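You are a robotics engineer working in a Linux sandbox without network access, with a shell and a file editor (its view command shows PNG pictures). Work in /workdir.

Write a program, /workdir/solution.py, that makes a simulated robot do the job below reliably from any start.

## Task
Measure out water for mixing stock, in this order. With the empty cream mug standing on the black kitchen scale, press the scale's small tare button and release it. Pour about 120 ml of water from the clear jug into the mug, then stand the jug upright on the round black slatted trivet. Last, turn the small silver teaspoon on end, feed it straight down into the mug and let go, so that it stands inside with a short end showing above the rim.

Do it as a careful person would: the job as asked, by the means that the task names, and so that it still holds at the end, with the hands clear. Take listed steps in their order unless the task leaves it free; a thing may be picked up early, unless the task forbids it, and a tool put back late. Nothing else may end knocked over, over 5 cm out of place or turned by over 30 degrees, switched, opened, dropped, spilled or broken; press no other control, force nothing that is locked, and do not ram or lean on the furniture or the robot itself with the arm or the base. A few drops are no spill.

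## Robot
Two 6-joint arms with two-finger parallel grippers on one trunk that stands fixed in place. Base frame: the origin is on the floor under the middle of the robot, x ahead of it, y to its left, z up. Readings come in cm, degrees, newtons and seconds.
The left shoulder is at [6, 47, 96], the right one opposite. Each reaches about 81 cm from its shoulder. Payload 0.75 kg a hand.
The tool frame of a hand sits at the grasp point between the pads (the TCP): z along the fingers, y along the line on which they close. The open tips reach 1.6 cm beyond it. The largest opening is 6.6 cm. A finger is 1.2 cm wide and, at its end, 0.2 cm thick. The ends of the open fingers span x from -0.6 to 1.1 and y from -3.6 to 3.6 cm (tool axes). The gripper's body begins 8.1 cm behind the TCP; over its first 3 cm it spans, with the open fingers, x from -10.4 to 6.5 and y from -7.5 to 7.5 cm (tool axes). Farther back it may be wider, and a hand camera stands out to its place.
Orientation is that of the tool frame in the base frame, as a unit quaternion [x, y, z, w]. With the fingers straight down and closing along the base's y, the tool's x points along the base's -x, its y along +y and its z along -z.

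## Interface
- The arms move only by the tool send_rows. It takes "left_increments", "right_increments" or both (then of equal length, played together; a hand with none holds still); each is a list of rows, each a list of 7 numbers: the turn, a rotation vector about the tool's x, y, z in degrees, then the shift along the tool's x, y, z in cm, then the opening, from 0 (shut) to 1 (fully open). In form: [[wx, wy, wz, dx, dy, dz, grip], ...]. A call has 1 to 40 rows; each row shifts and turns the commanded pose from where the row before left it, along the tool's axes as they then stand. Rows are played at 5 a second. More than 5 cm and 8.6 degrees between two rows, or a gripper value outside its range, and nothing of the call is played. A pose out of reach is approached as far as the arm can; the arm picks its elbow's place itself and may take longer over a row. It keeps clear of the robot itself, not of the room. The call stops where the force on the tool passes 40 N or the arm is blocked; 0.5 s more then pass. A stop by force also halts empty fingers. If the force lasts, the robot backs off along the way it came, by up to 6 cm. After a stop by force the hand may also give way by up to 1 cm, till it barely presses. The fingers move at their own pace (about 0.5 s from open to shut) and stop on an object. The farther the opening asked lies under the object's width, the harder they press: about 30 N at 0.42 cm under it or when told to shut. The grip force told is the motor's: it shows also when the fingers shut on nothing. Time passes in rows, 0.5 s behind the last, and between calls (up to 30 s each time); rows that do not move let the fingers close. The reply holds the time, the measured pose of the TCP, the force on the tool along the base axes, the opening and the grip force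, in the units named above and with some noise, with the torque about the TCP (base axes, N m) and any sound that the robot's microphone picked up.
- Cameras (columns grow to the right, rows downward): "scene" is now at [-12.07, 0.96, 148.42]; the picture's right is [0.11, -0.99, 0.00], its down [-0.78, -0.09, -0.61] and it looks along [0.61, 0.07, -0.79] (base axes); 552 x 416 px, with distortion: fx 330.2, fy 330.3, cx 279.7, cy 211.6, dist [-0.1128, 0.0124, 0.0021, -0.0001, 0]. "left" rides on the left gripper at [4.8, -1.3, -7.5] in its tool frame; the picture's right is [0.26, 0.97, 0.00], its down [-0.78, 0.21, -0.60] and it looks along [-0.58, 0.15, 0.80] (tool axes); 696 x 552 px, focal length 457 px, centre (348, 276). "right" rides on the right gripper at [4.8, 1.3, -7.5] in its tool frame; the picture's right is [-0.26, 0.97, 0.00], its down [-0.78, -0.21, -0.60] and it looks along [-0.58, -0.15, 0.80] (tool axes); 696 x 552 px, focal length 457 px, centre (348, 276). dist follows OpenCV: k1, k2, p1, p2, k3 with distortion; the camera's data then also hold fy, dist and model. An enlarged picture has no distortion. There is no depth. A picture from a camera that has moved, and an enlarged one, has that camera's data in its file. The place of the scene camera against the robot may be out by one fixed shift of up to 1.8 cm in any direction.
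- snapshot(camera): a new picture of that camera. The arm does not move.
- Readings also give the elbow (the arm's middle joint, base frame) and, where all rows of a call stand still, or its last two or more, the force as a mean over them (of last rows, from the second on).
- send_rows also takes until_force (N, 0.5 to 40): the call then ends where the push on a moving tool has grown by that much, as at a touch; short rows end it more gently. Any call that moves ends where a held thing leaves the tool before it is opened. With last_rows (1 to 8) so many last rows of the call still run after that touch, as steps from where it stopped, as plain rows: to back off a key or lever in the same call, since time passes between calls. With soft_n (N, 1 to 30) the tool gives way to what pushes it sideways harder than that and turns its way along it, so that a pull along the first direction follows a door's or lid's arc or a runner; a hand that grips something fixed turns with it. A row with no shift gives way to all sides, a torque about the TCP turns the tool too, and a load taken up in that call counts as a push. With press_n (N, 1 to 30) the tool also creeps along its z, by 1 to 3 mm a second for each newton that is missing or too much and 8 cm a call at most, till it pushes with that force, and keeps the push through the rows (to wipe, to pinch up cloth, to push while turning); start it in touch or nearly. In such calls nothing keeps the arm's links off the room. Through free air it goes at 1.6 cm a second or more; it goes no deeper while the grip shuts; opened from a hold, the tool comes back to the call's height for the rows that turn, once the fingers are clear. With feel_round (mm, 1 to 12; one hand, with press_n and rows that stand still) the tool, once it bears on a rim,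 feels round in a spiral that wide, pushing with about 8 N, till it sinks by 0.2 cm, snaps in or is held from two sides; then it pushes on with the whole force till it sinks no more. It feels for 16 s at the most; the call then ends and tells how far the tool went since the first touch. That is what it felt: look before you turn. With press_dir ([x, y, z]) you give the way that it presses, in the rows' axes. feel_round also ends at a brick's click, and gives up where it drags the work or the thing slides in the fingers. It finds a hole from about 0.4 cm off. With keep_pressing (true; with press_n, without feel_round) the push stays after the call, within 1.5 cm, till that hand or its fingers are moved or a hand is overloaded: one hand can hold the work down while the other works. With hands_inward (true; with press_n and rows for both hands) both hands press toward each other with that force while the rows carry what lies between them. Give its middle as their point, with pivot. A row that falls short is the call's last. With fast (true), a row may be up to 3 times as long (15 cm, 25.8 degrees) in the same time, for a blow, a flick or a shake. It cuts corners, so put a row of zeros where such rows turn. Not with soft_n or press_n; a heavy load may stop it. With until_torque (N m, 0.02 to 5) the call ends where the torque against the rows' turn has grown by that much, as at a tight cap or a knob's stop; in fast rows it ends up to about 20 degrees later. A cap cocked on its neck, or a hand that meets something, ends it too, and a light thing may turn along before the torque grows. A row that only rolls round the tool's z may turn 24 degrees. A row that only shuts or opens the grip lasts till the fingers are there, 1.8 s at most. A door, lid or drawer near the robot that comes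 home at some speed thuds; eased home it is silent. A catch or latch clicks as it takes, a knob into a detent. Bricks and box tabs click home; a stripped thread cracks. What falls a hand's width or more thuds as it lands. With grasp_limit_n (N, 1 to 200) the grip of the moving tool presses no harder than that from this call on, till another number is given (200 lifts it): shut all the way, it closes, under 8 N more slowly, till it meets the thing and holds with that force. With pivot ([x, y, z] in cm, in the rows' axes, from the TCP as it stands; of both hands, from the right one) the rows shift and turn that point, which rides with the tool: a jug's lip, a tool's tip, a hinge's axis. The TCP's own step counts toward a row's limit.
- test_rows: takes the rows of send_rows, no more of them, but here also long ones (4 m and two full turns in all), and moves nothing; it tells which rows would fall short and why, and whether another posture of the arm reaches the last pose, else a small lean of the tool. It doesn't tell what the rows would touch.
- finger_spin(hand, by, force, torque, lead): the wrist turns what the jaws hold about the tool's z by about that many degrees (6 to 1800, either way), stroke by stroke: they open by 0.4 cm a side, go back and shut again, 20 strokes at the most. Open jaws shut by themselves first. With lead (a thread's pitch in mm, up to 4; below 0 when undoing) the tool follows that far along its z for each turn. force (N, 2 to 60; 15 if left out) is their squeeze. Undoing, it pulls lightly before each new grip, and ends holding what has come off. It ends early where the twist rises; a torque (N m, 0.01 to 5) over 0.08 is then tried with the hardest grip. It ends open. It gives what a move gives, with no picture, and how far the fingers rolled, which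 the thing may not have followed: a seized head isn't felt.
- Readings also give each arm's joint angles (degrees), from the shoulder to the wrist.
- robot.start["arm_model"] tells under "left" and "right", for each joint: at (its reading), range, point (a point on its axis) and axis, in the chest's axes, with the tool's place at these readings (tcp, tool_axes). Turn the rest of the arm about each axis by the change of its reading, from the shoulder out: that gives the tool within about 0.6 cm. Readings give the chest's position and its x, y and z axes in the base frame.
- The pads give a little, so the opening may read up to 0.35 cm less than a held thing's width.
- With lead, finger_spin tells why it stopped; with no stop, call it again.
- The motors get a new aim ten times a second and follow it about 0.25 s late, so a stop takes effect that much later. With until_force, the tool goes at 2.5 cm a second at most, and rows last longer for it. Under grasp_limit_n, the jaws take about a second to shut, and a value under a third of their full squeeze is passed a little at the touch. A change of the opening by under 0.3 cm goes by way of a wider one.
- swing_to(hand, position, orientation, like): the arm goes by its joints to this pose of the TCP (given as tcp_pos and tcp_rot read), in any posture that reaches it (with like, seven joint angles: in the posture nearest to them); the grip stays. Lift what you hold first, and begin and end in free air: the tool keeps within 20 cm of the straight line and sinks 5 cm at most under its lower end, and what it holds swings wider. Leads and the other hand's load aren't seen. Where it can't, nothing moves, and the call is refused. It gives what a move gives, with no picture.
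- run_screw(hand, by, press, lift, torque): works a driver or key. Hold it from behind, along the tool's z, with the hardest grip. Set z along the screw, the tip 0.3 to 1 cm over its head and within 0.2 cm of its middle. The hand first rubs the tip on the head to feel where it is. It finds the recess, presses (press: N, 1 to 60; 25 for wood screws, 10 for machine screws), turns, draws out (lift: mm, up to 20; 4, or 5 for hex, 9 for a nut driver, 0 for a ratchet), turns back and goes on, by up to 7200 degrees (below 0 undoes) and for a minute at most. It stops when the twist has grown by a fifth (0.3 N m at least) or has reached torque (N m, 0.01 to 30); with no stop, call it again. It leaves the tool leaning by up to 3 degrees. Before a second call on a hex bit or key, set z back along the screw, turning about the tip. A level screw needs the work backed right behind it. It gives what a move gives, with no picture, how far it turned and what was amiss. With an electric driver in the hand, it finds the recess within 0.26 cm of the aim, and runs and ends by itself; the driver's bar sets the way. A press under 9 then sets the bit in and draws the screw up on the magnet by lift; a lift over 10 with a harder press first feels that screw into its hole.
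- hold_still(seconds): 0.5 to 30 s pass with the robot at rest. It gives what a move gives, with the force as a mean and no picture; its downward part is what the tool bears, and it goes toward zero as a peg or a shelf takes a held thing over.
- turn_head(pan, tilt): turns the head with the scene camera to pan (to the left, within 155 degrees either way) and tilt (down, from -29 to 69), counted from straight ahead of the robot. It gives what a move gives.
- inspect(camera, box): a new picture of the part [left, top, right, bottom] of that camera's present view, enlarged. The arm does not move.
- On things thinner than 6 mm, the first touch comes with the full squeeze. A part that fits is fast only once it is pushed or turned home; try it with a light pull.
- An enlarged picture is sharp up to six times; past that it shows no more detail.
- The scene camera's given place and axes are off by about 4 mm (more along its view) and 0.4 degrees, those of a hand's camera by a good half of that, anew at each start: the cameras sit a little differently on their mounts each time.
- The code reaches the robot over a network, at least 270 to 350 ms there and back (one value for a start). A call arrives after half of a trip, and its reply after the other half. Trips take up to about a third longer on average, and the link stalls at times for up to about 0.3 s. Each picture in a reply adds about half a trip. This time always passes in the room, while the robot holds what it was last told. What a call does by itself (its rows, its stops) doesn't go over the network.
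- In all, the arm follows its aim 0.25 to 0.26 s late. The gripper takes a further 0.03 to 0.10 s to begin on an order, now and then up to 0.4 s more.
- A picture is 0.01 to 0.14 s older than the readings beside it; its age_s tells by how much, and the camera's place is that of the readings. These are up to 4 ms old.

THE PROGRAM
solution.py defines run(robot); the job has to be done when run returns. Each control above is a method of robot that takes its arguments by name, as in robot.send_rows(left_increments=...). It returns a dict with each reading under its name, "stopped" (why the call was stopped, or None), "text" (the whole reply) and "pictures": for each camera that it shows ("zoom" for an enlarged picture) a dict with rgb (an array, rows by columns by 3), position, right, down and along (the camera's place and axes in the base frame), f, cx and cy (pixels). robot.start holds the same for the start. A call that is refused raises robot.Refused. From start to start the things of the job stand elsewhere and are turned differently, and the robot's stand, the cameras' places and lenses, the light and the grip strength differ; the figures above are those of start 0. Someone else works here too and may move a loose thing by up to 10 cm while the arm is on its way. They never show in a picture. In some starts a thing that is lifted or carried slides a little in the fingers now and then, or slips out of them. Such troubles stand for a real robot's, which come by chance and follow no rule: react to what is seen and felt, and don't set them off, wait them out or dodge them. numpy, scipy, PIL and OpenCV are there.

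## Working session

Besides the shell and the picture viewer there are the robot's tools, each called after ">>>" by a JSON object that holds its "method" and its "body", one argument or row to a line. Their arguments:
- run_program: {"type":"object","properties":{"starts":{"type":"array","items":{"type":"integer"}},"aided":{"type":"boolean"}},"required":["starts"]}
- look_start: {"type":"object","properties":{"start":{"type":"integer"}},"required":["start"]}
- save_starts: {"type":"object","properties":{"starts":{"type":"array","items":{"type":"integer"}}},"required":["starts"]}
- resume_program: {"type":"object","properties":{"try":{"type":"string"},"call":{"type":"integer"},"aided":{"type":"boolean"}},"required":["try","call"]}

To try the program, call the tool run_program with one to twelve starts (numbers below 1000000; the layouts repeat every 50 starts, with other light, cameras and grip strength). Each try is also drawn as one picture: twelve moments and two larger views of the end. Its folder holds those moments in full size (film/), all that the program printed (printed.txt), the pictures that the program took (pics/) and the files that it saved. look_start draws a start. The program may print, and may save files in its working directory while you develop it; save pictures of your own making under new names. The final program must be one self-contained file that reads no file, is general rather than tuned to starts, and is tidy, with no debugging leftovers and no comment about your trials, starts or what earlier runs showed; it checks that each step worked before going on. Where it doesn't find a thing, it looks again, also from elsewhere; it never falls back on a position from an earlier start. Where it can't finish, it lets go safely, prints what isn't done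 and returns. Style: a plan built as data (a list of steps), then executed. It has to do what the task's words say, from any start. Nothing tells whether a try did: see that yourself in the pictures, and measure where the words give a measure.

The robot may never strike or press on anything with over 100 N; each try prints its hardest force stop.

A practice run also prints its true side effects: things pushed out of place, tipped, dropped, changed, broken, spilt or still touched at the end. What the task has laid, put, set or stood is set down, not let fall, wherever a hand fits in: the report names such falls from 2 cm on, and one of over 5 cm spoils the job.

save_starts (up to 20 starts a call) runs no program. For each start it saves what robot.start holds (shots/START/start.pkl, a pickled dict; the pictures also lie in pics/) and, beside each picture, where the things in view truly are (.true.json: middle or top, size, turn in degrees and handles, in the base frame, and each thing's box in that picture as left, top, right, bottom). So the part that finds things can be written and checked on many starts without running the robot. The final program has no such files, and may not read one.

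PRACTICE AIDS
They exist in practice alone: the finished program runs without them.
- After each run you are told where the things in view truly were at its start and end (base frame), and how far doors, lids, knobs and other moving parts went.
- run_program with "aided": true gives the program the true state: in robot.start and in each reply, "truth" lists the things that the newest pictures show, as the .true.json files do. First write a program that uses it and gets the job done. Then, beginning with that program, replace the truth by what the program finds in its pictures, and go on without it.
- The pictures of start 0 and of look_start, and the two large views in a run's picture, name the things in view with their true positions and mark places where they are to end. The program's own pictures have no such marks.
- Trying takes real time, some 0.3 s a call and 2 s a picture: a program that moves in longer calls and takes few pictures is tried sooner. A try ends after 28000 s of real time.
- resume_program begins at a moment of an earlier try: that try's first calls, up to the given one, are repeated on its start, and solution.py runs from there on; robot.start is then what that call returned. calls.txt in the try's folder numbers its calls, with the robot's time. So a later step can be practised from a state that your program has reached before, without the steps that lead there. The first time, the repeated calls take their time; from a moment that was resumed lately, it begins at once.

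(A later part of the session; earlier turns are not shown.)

```bash
cd /workdir && cat src/20_view.py src/30_shapes.py src/50_cell.py
```

```text
# ---------------------------------------------------------------- pictures

COLOUR_PLANES = np.float32([[0.33, -0.75, 0.9], [0.33, -0.75, -0.9], [0.33, 1.5, 0.0]])


class View:
    """A picture with its camera; hulls are the robot's parts that may hide things in it."""

    def __init__(self, picture, hulls=()):
        self.rgb = np.asarray(picture["rgb"])
        self.size = np.array(self.rgb.shape[1::-1])
        self.eye = np.asarray(picture["position"], float)
        self.axes = np.array([picture["right"], picture["down"], picture["along"]], float)
        self.focal = np.array([picture["f"], picture.get("fy", picture["f"])])
        self.centre = np.array([picture["cx"], picture["cy"]]) - 0.5
        self.dist = picture.get("dist")
        self.hulls = hulls
        self.fields = {}

    def project(self, points):
        local = (np.asarray(points, float) - self.eye) @ self.axes.T
        flat = local[..., :2] / np.maximum(local[..., 2:], 0.5)
        if self.dist is not None:
            square = np.minimum((flat**2).sum(-1, keepdims=True), 2.5)
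            flat = flat * (1 + self.dist[0] * square + self.dist[1] * square**2)
        return flat * self.focal + self.centre

    def on_level(self, pixels, height):
        """Where the rays through these pixels of an undistorted picture meet a level plane."""
        flat = (np.asarray(pixels, float) - self.centre) / self.focal
        rays = flat @ self.axes[:2] + self.axes[2]
        return self.eye + rays * (height - self.eye[2]) / rays[..., 2:]

    def pixels_per_cm(self, point):
        return self.focal[0] / max((np.asarray(point) - self.eye) @ self.axes[2], 1.0)

    @staticmethod
    def sample(image, pixels):
        grid = np.clip(pixels, -1e4, 1e4).astype(np.float32)
        return cv2.remap(image, grid[..., 0], grid[..., 1], cv2.INTER_LINEAR)

    def flattened(self, frame, length, width, cell):
        """The frame's xy plane as seen from above: rows run along its x and columns along its y."""
        rows, columns = np.meshgrid(np.arange(cell - length, length, 2 * cell) / 2,
                                    np.arange(cell - width, width, 2 * cell) / 2, indexing="ij")
        points = carry(frame, np.dstack([rows, columns, 0 * rows]))
        return self.sample(self.rgb, self.project(points)).astype(np.float32), points

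    @cached_property
    def open_part(self):
        """1 where the picture is neither its border nor covered by the robot."""
        mask = np.zeros(self.rgb.shape[:2], np.uint8)
        mask[3:-3, 3:-3] = 1
        for hull in self.hulls:
            ahead = hull[(hull - self.eye) @ self.axes[2] > 1.0]
            if len(ahead) > 3:
                corners = cv2.convexHull(np.clip(self.project(ahead), -1e4, 1e4).astype(np.int32))
                cv2.fillConvexPoly(mask, corners, 0)
        return cv2.erode(mask, np.ones((9, 9), np.uint8)).astype(np.float32)

    @cached_property
    def edges(self):
        """Thin edges as doubled-angle vectors; faint and strong edges come out nearly equally long."""
        planes = cv2.GaussianBlur(self.rgb.astype(np.float32), (0, 0), 1.0) @ COLOUR_PLANES
        across = cv2.Sobel(planes, cv2.CV_32F, 1, 0, scale=0.125)
        down = cv2.Sobel(planes, cv2.CV_32F, 0, 1, scale=0.125)
        doubled = np.dstack([(across**2 - down**2).sum(2), 2 * (across * down).sum(2)])
        power = np.hypot(doubled[..., 0], doubled[..., 1])
        angle = np.arctan2(doubled[..., 1], doubled[..., 0]) / 2
        grid = np.dstack(np.meshgrid(np.arange(self.size[0]), np.arange(self.size[1])))
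        normal = np.dstack([np.cos(angle), np.sin(angle)])
        crest = (power >= self.sample(power, grid + normal)) & (power > self.sample(power, grid - normal))
        floor = 4 * np.median(power) + 0.5
        return (doubled * (crest * self.open_part / (power + floor))[..., None]).astype(np.float32)

    def agreement(self, pixels, normals, blur):
        """About 1 where an edge with that normal lies within blur pixels, 0 or less where none does."""
        if blur not in self.fields:
            self.fields[blur] = cv2.GaussianBlur(self.edges, (0, 0), blur) * np.float32(2.5 * blur)
        field = self.sample(self.fields[blur], pixels)
        cosine, sine = normals[..., 0], normals[..., 1]
        along = field[..., 0] * (cosine**2 - sine**2) + field[..., 1] * 2 * cosine * sine
        askew = field[..., 1] * (cosine**2 - sine**2) - field[..., 0] * 2 * cosine * sine
        return np.clip(along - 0.7 * np.abs(askew), -0.15, 1.0)

    def trace(self, points, tangents):
        """Pixels and picture normals of points on curves."""
        pixels = self.project(points)
        along = unit(self.project(points + 0.05 * tangents) - pixels)
        return pixels, along[..., ::-1] * [1, -1]


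def scan(view, outline, frames, blur, thin=1):
    """How well an outline, as it looks in the first frame, matches the picture in each of the frames."""
    points, tangents = (part[::thin] for part in outline(carry(inverse(frames[0]), view.eye)))
    scores = []
    for first in range(0, len(frames), 2000):
        turns, places = frames[first:first + 2000, :3, :3], frames[first:first + 2000, None, :3, 3]
        pixels, normals = view.trace(points @ turns.swapaxes(1, 2) + places, tangents @ turns.swapaxes(1, 2))
        seen = view.sample(view.open_part, pixels).sum(1)
        scores.append(view.agreement(pixels, normals, blur).sum(1) / np.maximum(seen, 0.4 * len(points)))
    return np.concatenate(scores)


def displaced(frame, pivot, changes):
    """The frame after each change: a turn about the pivot in degrees, then a shift, in base axes."""
    changes = np.atleast_2d(changes)
    moves = np.tile(np.eye(4), (len(changes), 1, 1))
    moves[:, :3, :3] = Rotation.from_rotvec(changes[:, :3], degrees=True).as_matrix()
    moves[:, :3, 3] = pivot - moves[:, :3, :3] @ pivot + changes[:, 3:]
    return moves @ frame


def refine(view, outline, guess, pivot, spread, change, reach):
    """Pulls the outline onto the nearest edges, held to the guess by its spread; gives the change."""
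    for window in np.geomspace(max(reach, 1.5), 1.5, 9):
        frame = displaced(guess, pivot, change)[0]
        points, tangents = outline(carry(inverse(frame), view.eye))
        points = carry(frame, points)
        pixels, normals = view.trace(points, tangents @ frame[:3, :3].T)
        steps = np.arange(-int(2.5 * window) - 1, int(2.5 * window) + 2)
        match = view.agreement(pixels[:, None] + steps[:, None] * normals[:, None], normals[:, None], 0.8)
        votes = np.maximum(match, 0)**2 * np.exp(-0.5 * (steps / window)**2)
        total = votes.sum(1) + 1e-6
        offsets = votes @ steps / total
        scatter = votes @ steps**2 / total - offsets**2
        weights = total / (total + 0.5) / (scatter + 0.3 * window**2 + 0.3 * offsets**2) / 6
        nudges = displaced(np.eye(4), pivot + change[3:], np.diag(0.01 * spread))
        slopes = np.array([((view.project(carry(nudge, points)) - pixels) * normals).sum(1) * 100
                           for nudge in nudges])
        held = change / np.maximum(spread, 1e-9)
        change = change + spread * np.linalg.solve((slopes * weights) @ slopes.T + np.eye(6),
                                                   (slopes * weights) @ offsets - held)
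    return change


def locate(view, outline, guess, spread, pivot=None):
    """The best fitting frame near the guess and its match; spread holds three angles and three lengths."""
    spread = np.asarray(spread, float)
    pivot = place(guess) if pivot is None else pivot
    random, seeds, fits = np.random.default_rng(0), np.zeros((1, 6)), []
    blur = float(np.clip(0.4 * view.pixels_per_cm(place(guess)), 4, 12))
    for width in (1.2, 0.45, 0.2):
        scaled = random.choice(seeds, 3000) + width * random.normal(size=(3000, 6)) * (spread > 0)
        scores = scan(view, outline, displaced(guess, pivot, scaled * spread), round(blur), thin=2)
        seeds = scaled[np.argsort(0.003 * (scaled**2).sum(1) - scores)[:80]]
        for seed in seeds[:4]:
            change = refine(view, outline, guess, pivot, spread, seed * spread, 1.5 * blur)
            frames = displaced(guess, pivot, change)
            match = scan(view, outline, frames, 1.5)[0]
            fits.append((match - 0.003 * ((change / np.maximum(spread, 1e-9))**2).sum(), frames[0], match))
        blur /= 1.5
    return max(fits, key=lambda fit: fit[0])[1:]
# ---------------------------------------------------------------- shapes of the things
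# An outline takes the eye's place in the thing's own frame and gives points and tangents of its edges.

TABLE = 85.0
JUG_RIM, JUG_FOOT, JUG_HEIGHT, JUG_SPOUT = 6.0, 5.0, 14.5, 1.15
JUG_LIP = np.array([-JUG_RIM - JUG_SPOUT, 0, JUG_HEIGHT])
JUG_HANDLE = np.array([[6.2, 13.45, 0.5, 1.0], [7.0, 13.45, 0.5, 1.0], [7.8, 13.45, 0.5, 1.0],
                       [8.6, 13.3, 0.52, 1.05], [9.3, 12.8, 0.55, 1.1], [9.65, 12.0, 0.55, 1.1],
                       [9.7, 11.0, 0.55, 1.1], [9.55, 8.0, 0.55, 1.1], [9.4, 5.0, 0.5, 1.0],
                       [9.3, 3.0, 0.45, 0.85]])
MUG_RADIUS, MUG_BORE, MUG_HEIGHT, MUG_FLOOR = 3.9, 3.45, 9.5, 0.7
MUG_HANDLE = np.array([[4.2, 7.8, 0.45, 0.65], [5.2, 8.2, 0.45, 0.65], [6.0, 7.9, 0.45, 0.65],
                       [6.8, 7.1, 0.45, 0.65], [7.15, 5.8, 0.45, 0.65], [6.95, 4.5, 0.45, 0.65],
                       [6.3, 3.3, 0.45, 0.65], [5.3, 2.3, 0.45, 0.65], [4.2, 1.8, 0.45, 0.65]])
SCALE_HEIGHT, SCALE_LENGTH, SCALE_WIDTH = 1.8, 22.0, 17.0
MUG_ON_SCALE = shift(1.8, 0, SCALE_HEIGHT)
DISPLAY = shift(-8.6, 0, SCALE_HEIGHT + 0.05)
DISPLAY_HEIGHT, DISPLAY_WIDTH = 2.4, 6.0
BUTTON = shift(-8.6, -5.5, SCALE_HEIGHT + 0.3)
BUTTON_RADIUS = 0.85
TRIVET_RADIUS, TRIVET_HEIGHT = 9.0, 1.8
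SPOON_TIP = np.array([7.0, 0, 1.1])
SPOON_BOWL, SPOON_BOWL_SIZE = np.array([4.7, 0, 1.15]), np.array([2.25, 1.45, 1.0])
SPOON_SHAPE = np.array([[-7.0, 0.1, 0.2], [-6.8, 0.38, 0.2], [-6.2, 0.46, 0.2], [-5.0, 0.44, 0.27],
                        [-3.0, 0.36, 0.55], [-1.0, 0.28, 0.9], [1.0, 0.21, 1.2], [2.35, 0.2, 1.3],
                        [2.6, 0.55, 1.25], [3.0, 1.0, 1.2], [3.6, 1.33, 1.18], [4.4, 1.45, 1.15],
                        [5.3, 1.33, 1.12], [6.2, 0.98, 1.1], [6.8, 0.5, 1.1], [7.0, 0.1, 1.1]])
FULL_TURN = np.arange(0, 361, 5.0)


def curve(points, spacing):
    """Evenly spaced rows along a chain of rows whose first three columns are a place, with its tangents."""
    points = np.asarray(points, float)
    run = np.concatenate([[0], np.cumsum(np.linalg.norm(np.diff(points[:, :3], axis=0), axis=1))])
    stops = np.linspace(0, run[-1], max(int(run[-1] / spacing), 1) + 1)
    even = np.column_stack([np.interp(stops, run, column) for column in points.T])
    return (even[1:] + even[:-1]) / 2, unit(np.diff(even[:, :3], axis=0))


def ring(radius, height, angles):
    angles = np.radians(angles)
    return np.column_stack([radius * np.cos(angles), radius * np.sin(angles), height + 0 * angles])


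def joined(*curves):
    return tuple(np.vstack(parts) for parts in zip(*curves))


def cone_edges(eye, foot, top, height, spacing):
    """The two flanks and the near side of the foot of an upright cone."""
    facing = np.degrees(np.arctan2(eye[1], eye[0]))
    half = np.degrees(np.arccos(np.clip((foot + (top - foot) * eye[2] / height) / np.hypot(*eye[:2]), -0.9, 0.98)))
    flanks = [curve(np.vstack([ring(foot, 0.3, [angle]), ring(top, height, [angle])]), spacing)
              for angle in (facing - half, facing + half)]
    return joined(*flanks, curve(ring(foot, 0.25, facing + np.linspace(-half, half, 24)), spacing))


def jug_body_outline(eye):
    return joined(curve(ring(JUG_RIM - 0.05, JUG_HEIGHT, FULL_TURN), 0.6),
                  cone_edges(eye, JUG_FOOT, JUG_RIM - 0.05, JUG_HEIGHT - 0.7, 0.6))


def handle_edges(eye, handle):
    """Both edges of a handle; each row of it holds a reach, a height, half the thickness and half the width."""
    out, up, thick, wide = handle.T
    spine, tangents = curve(np.column_stack([out, 0 * out, up, thick, wide]), 0.4)
    across = np.cross(tangents, [0, 1, 0]) * spine[:, 3:4]
    sideways = np.array([0, 1, 0]) * spine[:, 4:5]
    outward = np.cross(tangents, eye - spine[:, :3])
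    share = unit(np.column_stack([(across * outward).sum(1), (sideways * outward).sum(1)]))
    bulge = across * share[:, :1] + sideways * share[:, 1:]
    return joined((spine[:, :3] + bulge, tangents), (spine[:, :3] - bulge, tangents))


def jug_outline(eye):
    radius = JUG_RIM + JUG_SPOUT * np.exp(-((FULL_TURN - 180) / 19)**2)
    return joined(curve(ring(radius, JUG_HEIGHT - 0.05, FULL_TURN), 0.5),
                  cone_edges(eye, JUG_FOOT, JUG_RIM - 0.05, JUG_HEIGHT - 0.7, 0.5), handle_edges(eye, JUG_HANDLE))


def mug_outline(eye):
    return joined(curve(ring(MUG_RADIUS - 0.05, MUG_HEIGHT - 0.1, FULL_TURN), 0.5),
                  curve(ring(MUG_BORE, MUG_HEIGHT - 0.1, FULL_TURN), 0.5),
                  cone_edges(eye, MUG_RADIUS - 0.1, MUG_RADIUS, MUG_HEIGHT - 0.3, 0.5))


def mug_handle_outline(eye):
    return handle_edges(eye, MUG_HANDLE)


def trivet_outline(eye):
    return joined(curve(ring(TRIVET_RADIUS - 0.05, TRIVET_HEIGHT - 0.3, FULL_TURN), 0.6))


def rectangle(frame, length, width, corner, spacing):
    x, y = length / 2, width / 2
    sides = [[(-x, corner - y, 0), (-x, y - corner, 0)], [(x, corner - y, 0), (x, y - corner, 0)],
             [(corner - x, -y, 0), (x - corner, -y, 0)], [(corner - x, y, 0), (x - corner, y, 0)]]
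    return joined(*[curve(carry(frame, side), spacing) for side in sides])


def display_outline(eye):
    return rectangle(DISPLAY, DISPLAY_HEIGHT, DISPLAY_WIDTH, 0.1, 0.25)


def scale_outline(eye):
    return joined(display_outline(eye), rectangle(shift(z=SCALE_HEIGHT - 0.3), SCALE_LENGTH, SCALE_WIDTH, 2.0, 0.7))


def button_outline(eye):
    letter = [[(0.36, -0.36, 0), (0.36, 0.36, 0)], *[[(0.2, y, 0), (-0.4, y, 0)] for y in (0.09, -0.09)]]
    return joined(curve(carry(BUTTON, ring(BUTTON_RADIUS, 0, FULL_TURN)), 0.15),
                  *[curve(carry(BUTTON, stroke), 0.08) for stroke in letter])


def panel_outline(eye):
    return joined(scale_outline(eye), button_outline(eye))


def scale_and_mug_outline(eye):
    points, tangents = mug_outline(carry(inverse(MUG_ON_SCALE), eye))
    return joined(scale_outline(eye), (carry(MUG_ON_SCALE, points), tangents))


def spoon_outline(eye):
    """Both sides of handle and bowl, and the bowl's belly where it shows beyond the rim."""
    towards = unit((eye - SPOON_BOWL) / SPOON_BOWL_SIZE)
    across = unit(np.cross(towards, [0, 0, 1]))
    below = np.cross(towards, across)
    belly = ring(1, 0, np.arange(10, 171, 10.0))[:, :2] @ [across, below] * SPOON_BOWL_SIZE + SPOON_BOWL
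    return joined(curve(SPOON_SHAPE, 0.3), curve(SPOON_SHAPE * [1, -1, 1], 0.3), curve(belly, 0.4))

# ---------------------------------------------------------------- the robot and its cameras

HEAD_POSES = [(0, 52), (14, 47), (-14, 57)]


class Cell:
    """The robot with its newest readings, its arms and its cameras."""

    def __init__(self, robot):
        self.robot, self.readings = robot, robot.start
        self.left, self.right = Arm(self, "left"), Arm(self, "right")
        self.eye_too_high = 0.0
        self.wide = None

    def call(self, name, **arguments):
        try:
            reply = getattr(self.robot, name)(**arguments)
        except self.robot.Refused as refusal:
            raise Trouble(f"{name} was refused: {refusal}") from refusal
        if "left_tcp_pos" in reply:
            self.readings = reply
        return reply

    def scene_view(self, picture):
        view = View(picture, self.left.hulls() + self.right.hulls())
        view.eye = view.eye - [0, 0, self.eye_too_high]
        return view

    def overview(self, pan, tilt):
        self.call("turn_head", pan=pan, tilt=tilt)
        self.wide = self.scene_view(self.call("snapshot", camera="scene")["pictures"]["scene"])

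    def zoom(self, point, radius):
        """An enlarged picture from the scene camera of what lies within the radius of the point."""
        reach = min(radius * self.wide.pixels_per_cm(point), self.wide.size[1] / 2 - 2) * np.array([4 / 3, 1])
        middle = np.clip(self.wide.project(point), reach, self.wide.size - reach)
        corners = [int(value) for value in (*(middle - reach), *(middle + reach))]
        return self.scene_view(self.call("inspect", camera="scene", box=corners)["pictures"]["zoom"])

    def hand_view(self, arm):
        picture = self.call("snapshot", camera=arm.side)["pictures"][arm.side]
        return View(picture, [carry(arm.tool, hull) for hull in finger_hulls(arm.width)])
```

```bash
cd /workdir && cat src/60_find.py src/80_plan.py; echo ------; cat dev/tail.py; echo -----; cat dev/exp.py; echo ----; cat dev/state.py; echo ---; cat dev/mkexp.py; echo; cat dev/sum.sh; cat dev/ed.py; ls dev runs | head -150
```

```text
# ---------------------------------------------------------------- finding the things

SPOON_AREA = np.array([38.0, 24.0, TABLE + 0.8])
GLYPH_WIDTH = 27
GLYPHS = {
    "0": "158851 495584 781077 870078 870069 870078 781077 495495 168961",
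    "1": "047700 688800 517800 007800 007810 007810 007810 337833 788888",
    "2": "168861 695596 550088 000396 003882 038720 387100 795444 888888",
    "3": "168861 685586 440087 002485 007861 002387 440068 784488 278872",
    "4": "001771 005881 028681 065581 371581 752582 888888 111582 000471",
    "5": "578884 683332 671100 686761 785685 110178 320078 783585 278861",
    "6": "048861 396586 781021 874651 886696 881079 781069 495387 168972",
    "7": "788888 455488 000393 001870 004930 018700 039500 059300 058200",
    "8": "268861 683485 871186 484583 288871 771286 860078 782387 279972",
    "9": "167750 684584 870187 870178 685588 167678 121187 684594 278850",
    "g": "278667 693398 870078 870078 781188 398788 033278 483386 158851",
}


def read_glyph(ink):
    if ink.shape[0] < 12:
        return "-"
    cells = cv2.resize(ink, (6, 9), interpolation=cv2.INTER_AREA).ravel()
    likeness, name = max((np.corrcoef(cells, [int(c) for c in shades.replace(" ", "")])[0, 1], name)
                         for name, shades in GLYPHS.items())
    return name if likeness > 0.8 else "?"


def read_display(view, scale):
    """The grams that the scale shows, or None where the display is hidden or unreadable."""
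    grey = view.flattened(scale @ DISPLAY @ turn_z(180), DISPLAY_HEIGHT - 0.2, DISPLAY_WIDTH - 0.3, 0.04)[0].mean(2)
    paper = cv2.morphologyEx(grey, cv2.MORPH_CLOSE, np.ones((21, 21))) + 1
    if paper.min() < 0.5 * np.median(paper):
        return None
    ink = 1 - grey / paper
    ink = np.clip(ink / np.percentile(ink, 97), 0, 1)
    blobs = cv2.connectedComponentsWithStats((ink > 0.5).astype(np.uint8))[2][1:]
    words = [ink[y:y + h, x:x + w] for x, y, w, h, area in sorted(map(tuple, blobs)) if area > 40]
    text = "".join(read_glyph(glyph) for word in words
                   for glyph in np.array_split(word, max(round(word.shape[1] / GLYPH_WIDTH), 1), axis=1))
    return int(text[:-1]) if re.fullmatch(r"-?\d+g", text) else None


def peaks(scores, spots, count=5):
    """The indices of the highest scores whose spots lie well apart."""
    found = []
    for _ in range(count):
        found.append(int(np.argmax(scores)))
        scores = np.where(np.linalg.norm(spots - spots[found[-1]], axis=1) < 5, -np.inf, scores)
    return found


def outline_guesses(view, outline, yaws=None):
    """Places on the worktop where an outline matches; without yaws the thing is round."""
    spots = np.array(list(product(np.arange(16.0, 80), np.arange(-50.0, 40), [TABLE])))
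    spots = spots[np.argsort(np.linalg.norm(spots - spots.mean(0), axis=1))]
    if yaws is None:
        angles = np.degrees(np.arctan2(spots[:, 1] - view.eye[1], spots[:, 0] - view.eye[0]))
    else:
        spots, angles = np.repeat(spots, len(yaws), axis=0), np.tile(yaws, len(spots))
    frames = displaced(np.eye(4), np.zeros(3), np.column_stack([np.outer(angles, [0, 0, 1]), spots]))
    return frames[peaks(scan(view, outline, frames, 2, thin=2), spots)]


def spoon_guesses(view, grain=0.25):
    """Places where something of the spoon's shape stands out from bare worktop around it."""
    picture, points = view.flattened(shift(*SPOON_AREA), 56, 80, grain)
    ground = cv2.medianBlur(picture.astype(np.uint8), 29).astype(np.float32)
    odd = np.minimum(4 * np.linalg.norm(picture - ground, axis=2) / (np.linalg.norm(ground, axis=2) + 60), 1)
    grey = picture.mean(2)
    bare = (1 - odd) * np.clip(3.5 * grey / (np.percentile(grey, 75) + 1) - 1.5, 0, 1)
    rows, columns = np.mgrid[-9:9.01:grain, -9:9.01:grain]
    yaws, scores = np.arange(0, 360, 7.5), []
    for yaw in np.radians(yaws):
        along, aside = rows * np.cos(yaw) + columns * np.sin(yaw), columns * np.cos(yaw) - rows * np.sin(yaw)
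        gap = np.abs(aside) - np.interp(along, *SPOON_SHAPE.T[:2]) + np.maximum(np.abs(along) - SPOON_TIP[0], 0)
        parts = [(odd, (gap < 0.15) & (along < 2)), (odd, (gap < 0.15) & (along >= 2)), (bare, abs(gap - 1.6) < 0.6)]
        handle, bowl, around = (cv2.filter2D(image, -1, part / part.sum()) for image, part in parts)
        scores.append((handle * bowl * around**2).ravel())
    spots, scores = points.reshape(-1, 3), np.array(scores)
    return [shift(*spots[k, :2], TABLE) @ turn_z(yaws[scores[:, k].argmax()]) for k in peaks(scores.max(0), spots, 7)]


def best_turn(view, outline, frame):
    """The frame turned about its axis so that the outline matches best, and that match."""
    turned = [frame @ turn_z(yaw) for yaw in range(0, 360, 3)]
    return max(((frame, scan(view, outline, frame[None], 2)[0]) for frame in turned), key=lambda fit: fit[1])


def fit_jug(view, guess):
    """Fits the round body first and then looks for the side that the handle is on."""
    body = locate(view, jug_body_outline, guess, (0, 0, 0, 1.2, 1.2, 0))[0]
    return locate(view, jug_outline, best_turn(view, jug_outline, body)[0], (0, 0, 2, 0.4, 0.4, 0))


def fit_mug(view, guess):
    """Fits the round body; where the handle is hidden, it stays on the side that the guess has it on."""
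    body, match = locate(view, mug_outline, guess, (0, 0, 0, 1.5, 1.5, 0))
    turned, handle_match = best_turn(view, mug_handle_outline, body)
    return turned if handle_match > 0.45 else body, match


def fitter(outline, *spread):
    return lambda view, guess: locate(view, outline, guess, spread)


Thing = namedtuple("Thing", "name middle radius guesses fit least_match")
SCALE = Thing("scale", 3, 13, lambda cell: outline_guesses(cell.wide, scale_and_mug_outline, [0, -8, 8, -16, 16]),
              fitter(panel_outline, 0, 0, 4, 1.2, 1.2, 1.5), 0.5)
MUG = Thing("mug", 5, 10, None, fit_mug, 0.28)
JUG = Thing("jug", 7, 14, lambda cell: outline_guesses(cell.wide, jug_body_outline), fit_jug, 0.35)
TRIVET = Thing("trivet", 1, 12, lambda cell: outline_guesses(cell.wide, trivet_outline),
               fitter(trivet_outline, 0, 0, 0, 1.5, 1.5, 0), 0.45)
SPOON = Thing("teaspoon", 1, 9, lambda cell: spoon_guesses(cell.zoom(SPOON_AREA, 32)),
              fitter(spoon_outline, 0, 0, 5, 1, 1, 0), 0.48)


def confirm(cell, thing, guess):
    """The thing's frame, if an enlarged picture shows it near the guess."""
    frame, match = thing.fit(cell.zoom(place(guess) + [0, 0, thing.middle], thing.radius), guess)
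    return frame if match > thing.least_match else None


def find(cell, thing, *likely):
    """Looks at the likely places first, then all over the worktop and with the head turned other ways."""
    def guesses():
        yield from (guess for guess in likely if guess is not None)
        for pose in HEAD_POSES:
            cell.overview(*pose)
            yield from thing.guesses(cell)

    for guess in guesses():
        frame = confirm(cell, thing, guess)
        if frame is not None:
            return frame
    raise Trouble(f"the {thing.name} was not found")


def sight(cell, arm, outline, guess, point, doubt):
    """A thing's frame as the hand's camera sees it, which makes up for the error in the hand's readings."""
    spread = doubt * np.array([2.5, 2.5, 3.5, 1.3, 1.3, 0.8])
    frame, match = locate(cell.hand_view(arm), outline, guess, spread, carry(guess, point))
    if match < 0.38:
        raise Trouble("the hand's camera does not show the thing where it was")
    return frame
# ---------------------------------------------------------------- the plan

Step = namedtuple("Step", "title action back")  # after trouble, the plan goes back by that many steps
PLAN = [
    Step("find the things", Job.survey, 0),
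    Step("tare the scale", Job.tare, 1),
    Step("turn the jug's handle towards the hand", Job.turn_jug, 0),
    Step("lift the jug", Job.lift_jug, 1),
    Step("pour 120 ml into the mug", Job.pour, 2),
    Step("stand the jug on the trivet", Job.stand_jug, 3),
    Step("pick up the teaspoon", Job.pick_spoon, 0),
    Step("stand the teaspoon in the mug", Job.feed_spoon, 1),
    Step("confirm that the teaspoon is in the mug", Job.check_spoon, 2),
]
RECOVERY = Step("clear the hands", Job.recover, 0)
LETTING_GO = [
    Step("put the jug back", Job.put_jug_back, 0),
    Step("put the teaspoon back", Job.put_spoon_back, 0),
    RECOVERY,
]
TRIES = 5


def attempt(job, step):
    try:
        step.action(job)
    except Trouble as trouble:
        print(f"Could not {step.title}: {trouble}.")
        return False
    return True


def run(robot):
    job, failures, index = Job(robot), Counter(), 0
    while index < len(PLAN):
        step = PLAN[index]
        if attempt(job, step):
            index += 1
            continue
        failures[step] += 1
        attempt(job, RECOVERY)
        if failures[step] == TRIES:
            for last in LETTING_GO:
                attempt(job, last)
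            print("Not done: " + "; ".join(left.title for left in PLAN[index:]) + ".")
            return
        index -= step.back
    print(f"Done, with {job.poured} g of water in the mug.")
------

# ================= development only
import pickle as _pk, time as _time, traceback as _tb
np.set_printoptions(precision=1, suppress=True, linewidth=200)
_T={}; _log=open('log.txt','w'); _fits=[]; _state={'cell':None,'n':0}
def _p(*a):
    c=_state['cell']; print(f"[{_state['n']:3d} {c.readings['time_s'] if c else 0:5.1f}]",*a,file=_log,flush=True)
def _note(r):
    for t in r.get('truth') or []:
        if 'centre' in t: _T[t['name']]=t
def _tr(n):
    t=_T.get(n)
    return '' if not t else f"{n}:{t['centre']} yaw {t.get('yaw')} tilt {t.get('tilt')} z {t.get('foot_top_z')}"
_call=Cell.call
def _c(self,name,**kw):
    _state['cell']=self
    r=_call(self,name,**kw); _note(r); _state['n']+=1
    if name=='send_rows':
        side='left' if 'left_increments' in kw else 'right'; rows=kw[side+'_increments']
        _p(f"  {side} rows {len(rows)} pos {r[side+'_tcp_pos']} F {r[side+'_ft_force']} w {r[side+'_width']} q {r[side+'_joint angles']}",r['stopped'] or '', 'SOUND '+[l for l in r['text'].split('\n') if 'sound' in l.lower()][0] if 'sound' in r['text'].lower() else '')
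    return r
Cell.call=_c
_locate=locate
def locate(view,outline,guess,spread,pivot=None):
    f,m=_locate(view,outline,guess,spread,pivot)
    pv=place(guess) if pivot is None else pivot; loc=carry(inverse(guess),pv); nm=outline.__name__[:-8]
    key={'jug':'water jug','spoon':'teaspoon','mug':'mug','trivet':'trivet','panel':'kitchen scale'}.get(nm)
    extra=''
    if nm=='jug': extra=f"ctr {carry(f,[1.65,0,7.25])}"
    if nm=='spoon': extra=f"ctr {carry(f,[0,0,0.7])}"
    if nm!='jug_body':
        _p(f"fit#{len(_fits)} {nm} m={m:.2f} at {place(f)} yaw {heading(f):.0f} lean {lean(f):.0f} moved {carry(f,loc)-pv} {turn_between(guess,f)} {extra} | {_tr(key)}")
        im=view.rgb.copy(); pts,_=outline(carry(inverse(f),view.eye))
        for u in view.project(carry(f,pts)): cv2.circle(im,(int(round(u[0]*8)),int(round(u[1]*8))),7,(255,0,0),-1,cv2.LINE_AA,3)
        cv2.imwrite(f'fit{len(_fits):03d}_{nm}.jpg',im[...,::-1])
        _fits.append(dict(nm=nm,jpg=cv2.imencode('.png',view.rgb)[1] if KEEP else None,view={k:v for k,v in view.__dict__.items() if k in('size','eye','axes','focal','centre','dist','hulls')},guess=guess,spread=spread,pivot=pivot,frame=f,match=m,T=dict(_T)))
    return f,m
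KEEP=True
_weigh=Job.weigh
def _w(self):
    g=_weigh(self); _p('weigh',g); return g
Job.weigh=_w
def _wrap(step):
    def act(job):
        _p('=== '+step.title)
        try: step.action(job)
        except Trouble as t: _p('TROUBLE',t); raise
    return step._replace(action=act)
PLAN[:]=[_wrap(s) for s in PLAN]
_run=run
def run(robot):
    _note(robot.start)
    try: _run(robot)
    except Exception: print(_tb.format_exc()[-700:])
    _pk.dump(_fits,open('fits.pkl','wb'))
-----

def run(robot):
    j=mk(robot); _state['cell']=j.cell
    st=lambda yaw:[j.tilted_jug(yaw,t,b,3.5) for t,b in ((0,13),(15,8),(28,3),(36,0.6))]
    yaw=max(range(-100,-59,5),key=lambda yaw:min(joint_room("right",[x@JUG_GRIP for x in st(yaw)+[j.tilted_jug(yaw,t) for t in(55,68)]]),15)-abs(yaw+78)/8)
    S=st(yaw); j.bring_jug(*S[:2])
    W=[S[1]]+between(S[1],S[2],1.2,2.5); W+=between(S[2],S[3],1.2,2.5); W=[w@inverse(j.jug_in_hand) for w in W]
    for a,b in zip(W,W[1:]):
        r=j.cell.call('send_rows',right_increments=[[*map(float,turn_between(a,b)),*map(float,place(inverse(a)@b)),0]])
        f=r['right_ft_force'],r['right_moment'],r['right_grip_force']
        r=robot.inspect(camera='scene',box=[220,90,400,225])
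        t=[t for t in r.get('truth',[]) if t['name']=='water jug'][0]
        print(j.right.width,j.right.joints,t['centre'],t['yaw'],t['tilt'],t['handles'],np.array(t['centre'])-carry(j.held_jug(),[1.65,0,7.25]),f)
----

def mk(robot):
    j=Job(robot); j.right.opening=0
    j.jug_in_hand=inverse(j.right.tool)@np.array([[-0.28141492456000194, 0.9580126331724605, 0.054931183464924545, 34.94059402286737], [-0.9573452300093528, -0.28420727920859895, 0.05211845184946717, -21.423303730659075], [0.06554197748945477, -0.03792119627351223, 0.9971289946942453, 87.21088337857951], [0.0, 0.0, 0.0, 1.0]])
    j.scale=np.array([[0.9999987188792339, 0.0016006998130274168, 0.0, 36.10899162594188], [-0.0016006998130274168, 0.9999987188792339, 0.0, 1.6831456352590646], [0.0, 0.0, 1.0, 85.02170125292488], [0.0, 0.0, 0.0, 1.0]]); j.mug=np.array([[-0.0016006998130273556, 0.9999987188792339, 0.0, 37.91710115881355], [-0.9999987188792339, -0.0016006998130273556, 0.0, 1.7007914000454567], [0.0, 0.0, 1.0, 86.8], [0.0, 0.0, 0.0, 1.0]]); j.trivet=np.array([[0.9784590346416291, 0.20644107519621976, 0.0, 59.445769006204785], [-0.20644107519621976, 0.9784590346416291, 0.0, -15.082850868633315], [0.0, 0.0, 1.0, 85.0], [0.0, 0.0, 0.0, 1.0]])
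    j.jug=facing(np.array([[-0.28141492456000194, 0.9580126331724605, 0.054931183464924545, 34.94059402286737], [-0.9573452300093528, -0.28420727920859895, 0.05211845184946717, -21.423303730659075], [0.06554197748945477, -0.03792119627351223, 0.9971289946942453, 87.21088337857951], [0.0, 0.0, 0.0, 1.0]]),-106.38088070318798); j.jug[2,3]=85
    return j
---
import sys
__name__='x'
exec(open('dev/slosh.py').read())
d=sys.argv[1]; j,tool,jug=mkjob(d)
Fs=pickle.load(open(d+'/fits.pkl','rb'))
open('dev/state.py','w').write(f'''
def mk(robot):
    j=Job(robot); j.right.opening=0
    j.jug_in_hand=inverse(j.right.tool)@np.array({jug.tolist()})
    j.scale=np.array({j.scale.tolist()}); j.mug=np.array({j.mug.tolist()}); j.trivet=np.array({j.trivet.tolist()})
    j.jug=facing(np.array({jug.tolist()}),{heading(jug)}); j.jug[2,3]=85
    return j
''')

#!/bin/bash
# summary of a batch of runs
for d in $(ls -d runs/$1_start* | sort -t t -k3 -n); do
  echo "## $d  $(grep -c TROUBLE $d/log.txt) troubles; weigh: $(grep weigh $d/log.txt | awk '{printf "%s ", $NF}' | awk '{for(i=NF-6;i<=NF;i++) if(i>0) printf "%s ", $i}') | $(tail -1 $d/printed.txt | cut -c1-80)"
  grep -E "TROUBLE|SOUND|stopped" $d/log.txt | cut -c1-220
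done
def sub(path, old, new):
    s=open(path).read(); assert s.count(old)==1,(path,old,s.count(old)); open(path,'w').write(s.replace(old,new))
def span(path, first, last, new):
    s=open(path).read(); i=s.index(first); j=s.index(last,i) if last else len(s); open(path,'w').write(s[:i]+new+s[j:])
A='src/40_arm.py'; J='src/70_job.py'; C='src/50_cell.py'; F='src/60_find.py'; S='src/30_shapes.py'; V='src/20_view.py'; PL='src/80_plan.py'
dev:
L.py
base.py
collect.py
devlib.py
ds.py
ed.py
exp.py
false.py
kin.py
lay.py
mf.py
mkexp.py
mont.py
moved0.py
moves.py
ocr.py
slosh.py
src_013
state.py
sum.sh
t1.py
t2.py
t3.py
tab.py
tail.py
util.py

runs:
003_start0
004_start9
005_start9
006_start9
007_start9
008_start1
008_start10
008_start11
008_start14
008_start20
008_start26
008_start29
008_start31
008_start38
008_start5
008_start7
008_start8
009_start1
009_start7
010_start1
010_start7
011_start1
011_start14
011_start38
011_start7
012_start0
012_start1
012_start10
012_start14
012_start2
012_start3
012_start38
012_start4
012_start5
012_start6
012_start8
012_start9
013_start11
013_start12
013_start13
013_start15
013_start16
013_start17
013_start18
013_start19
013_start20
013_start21
013_start22
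013_start5
014_start19
014_start23
014_start24
014_start25
014_start26
014_start27
014_start28
014_start29
014_start3
014_start30
014_start31
014_start7
015_start25
016_start25
017_start25
018_start25
```

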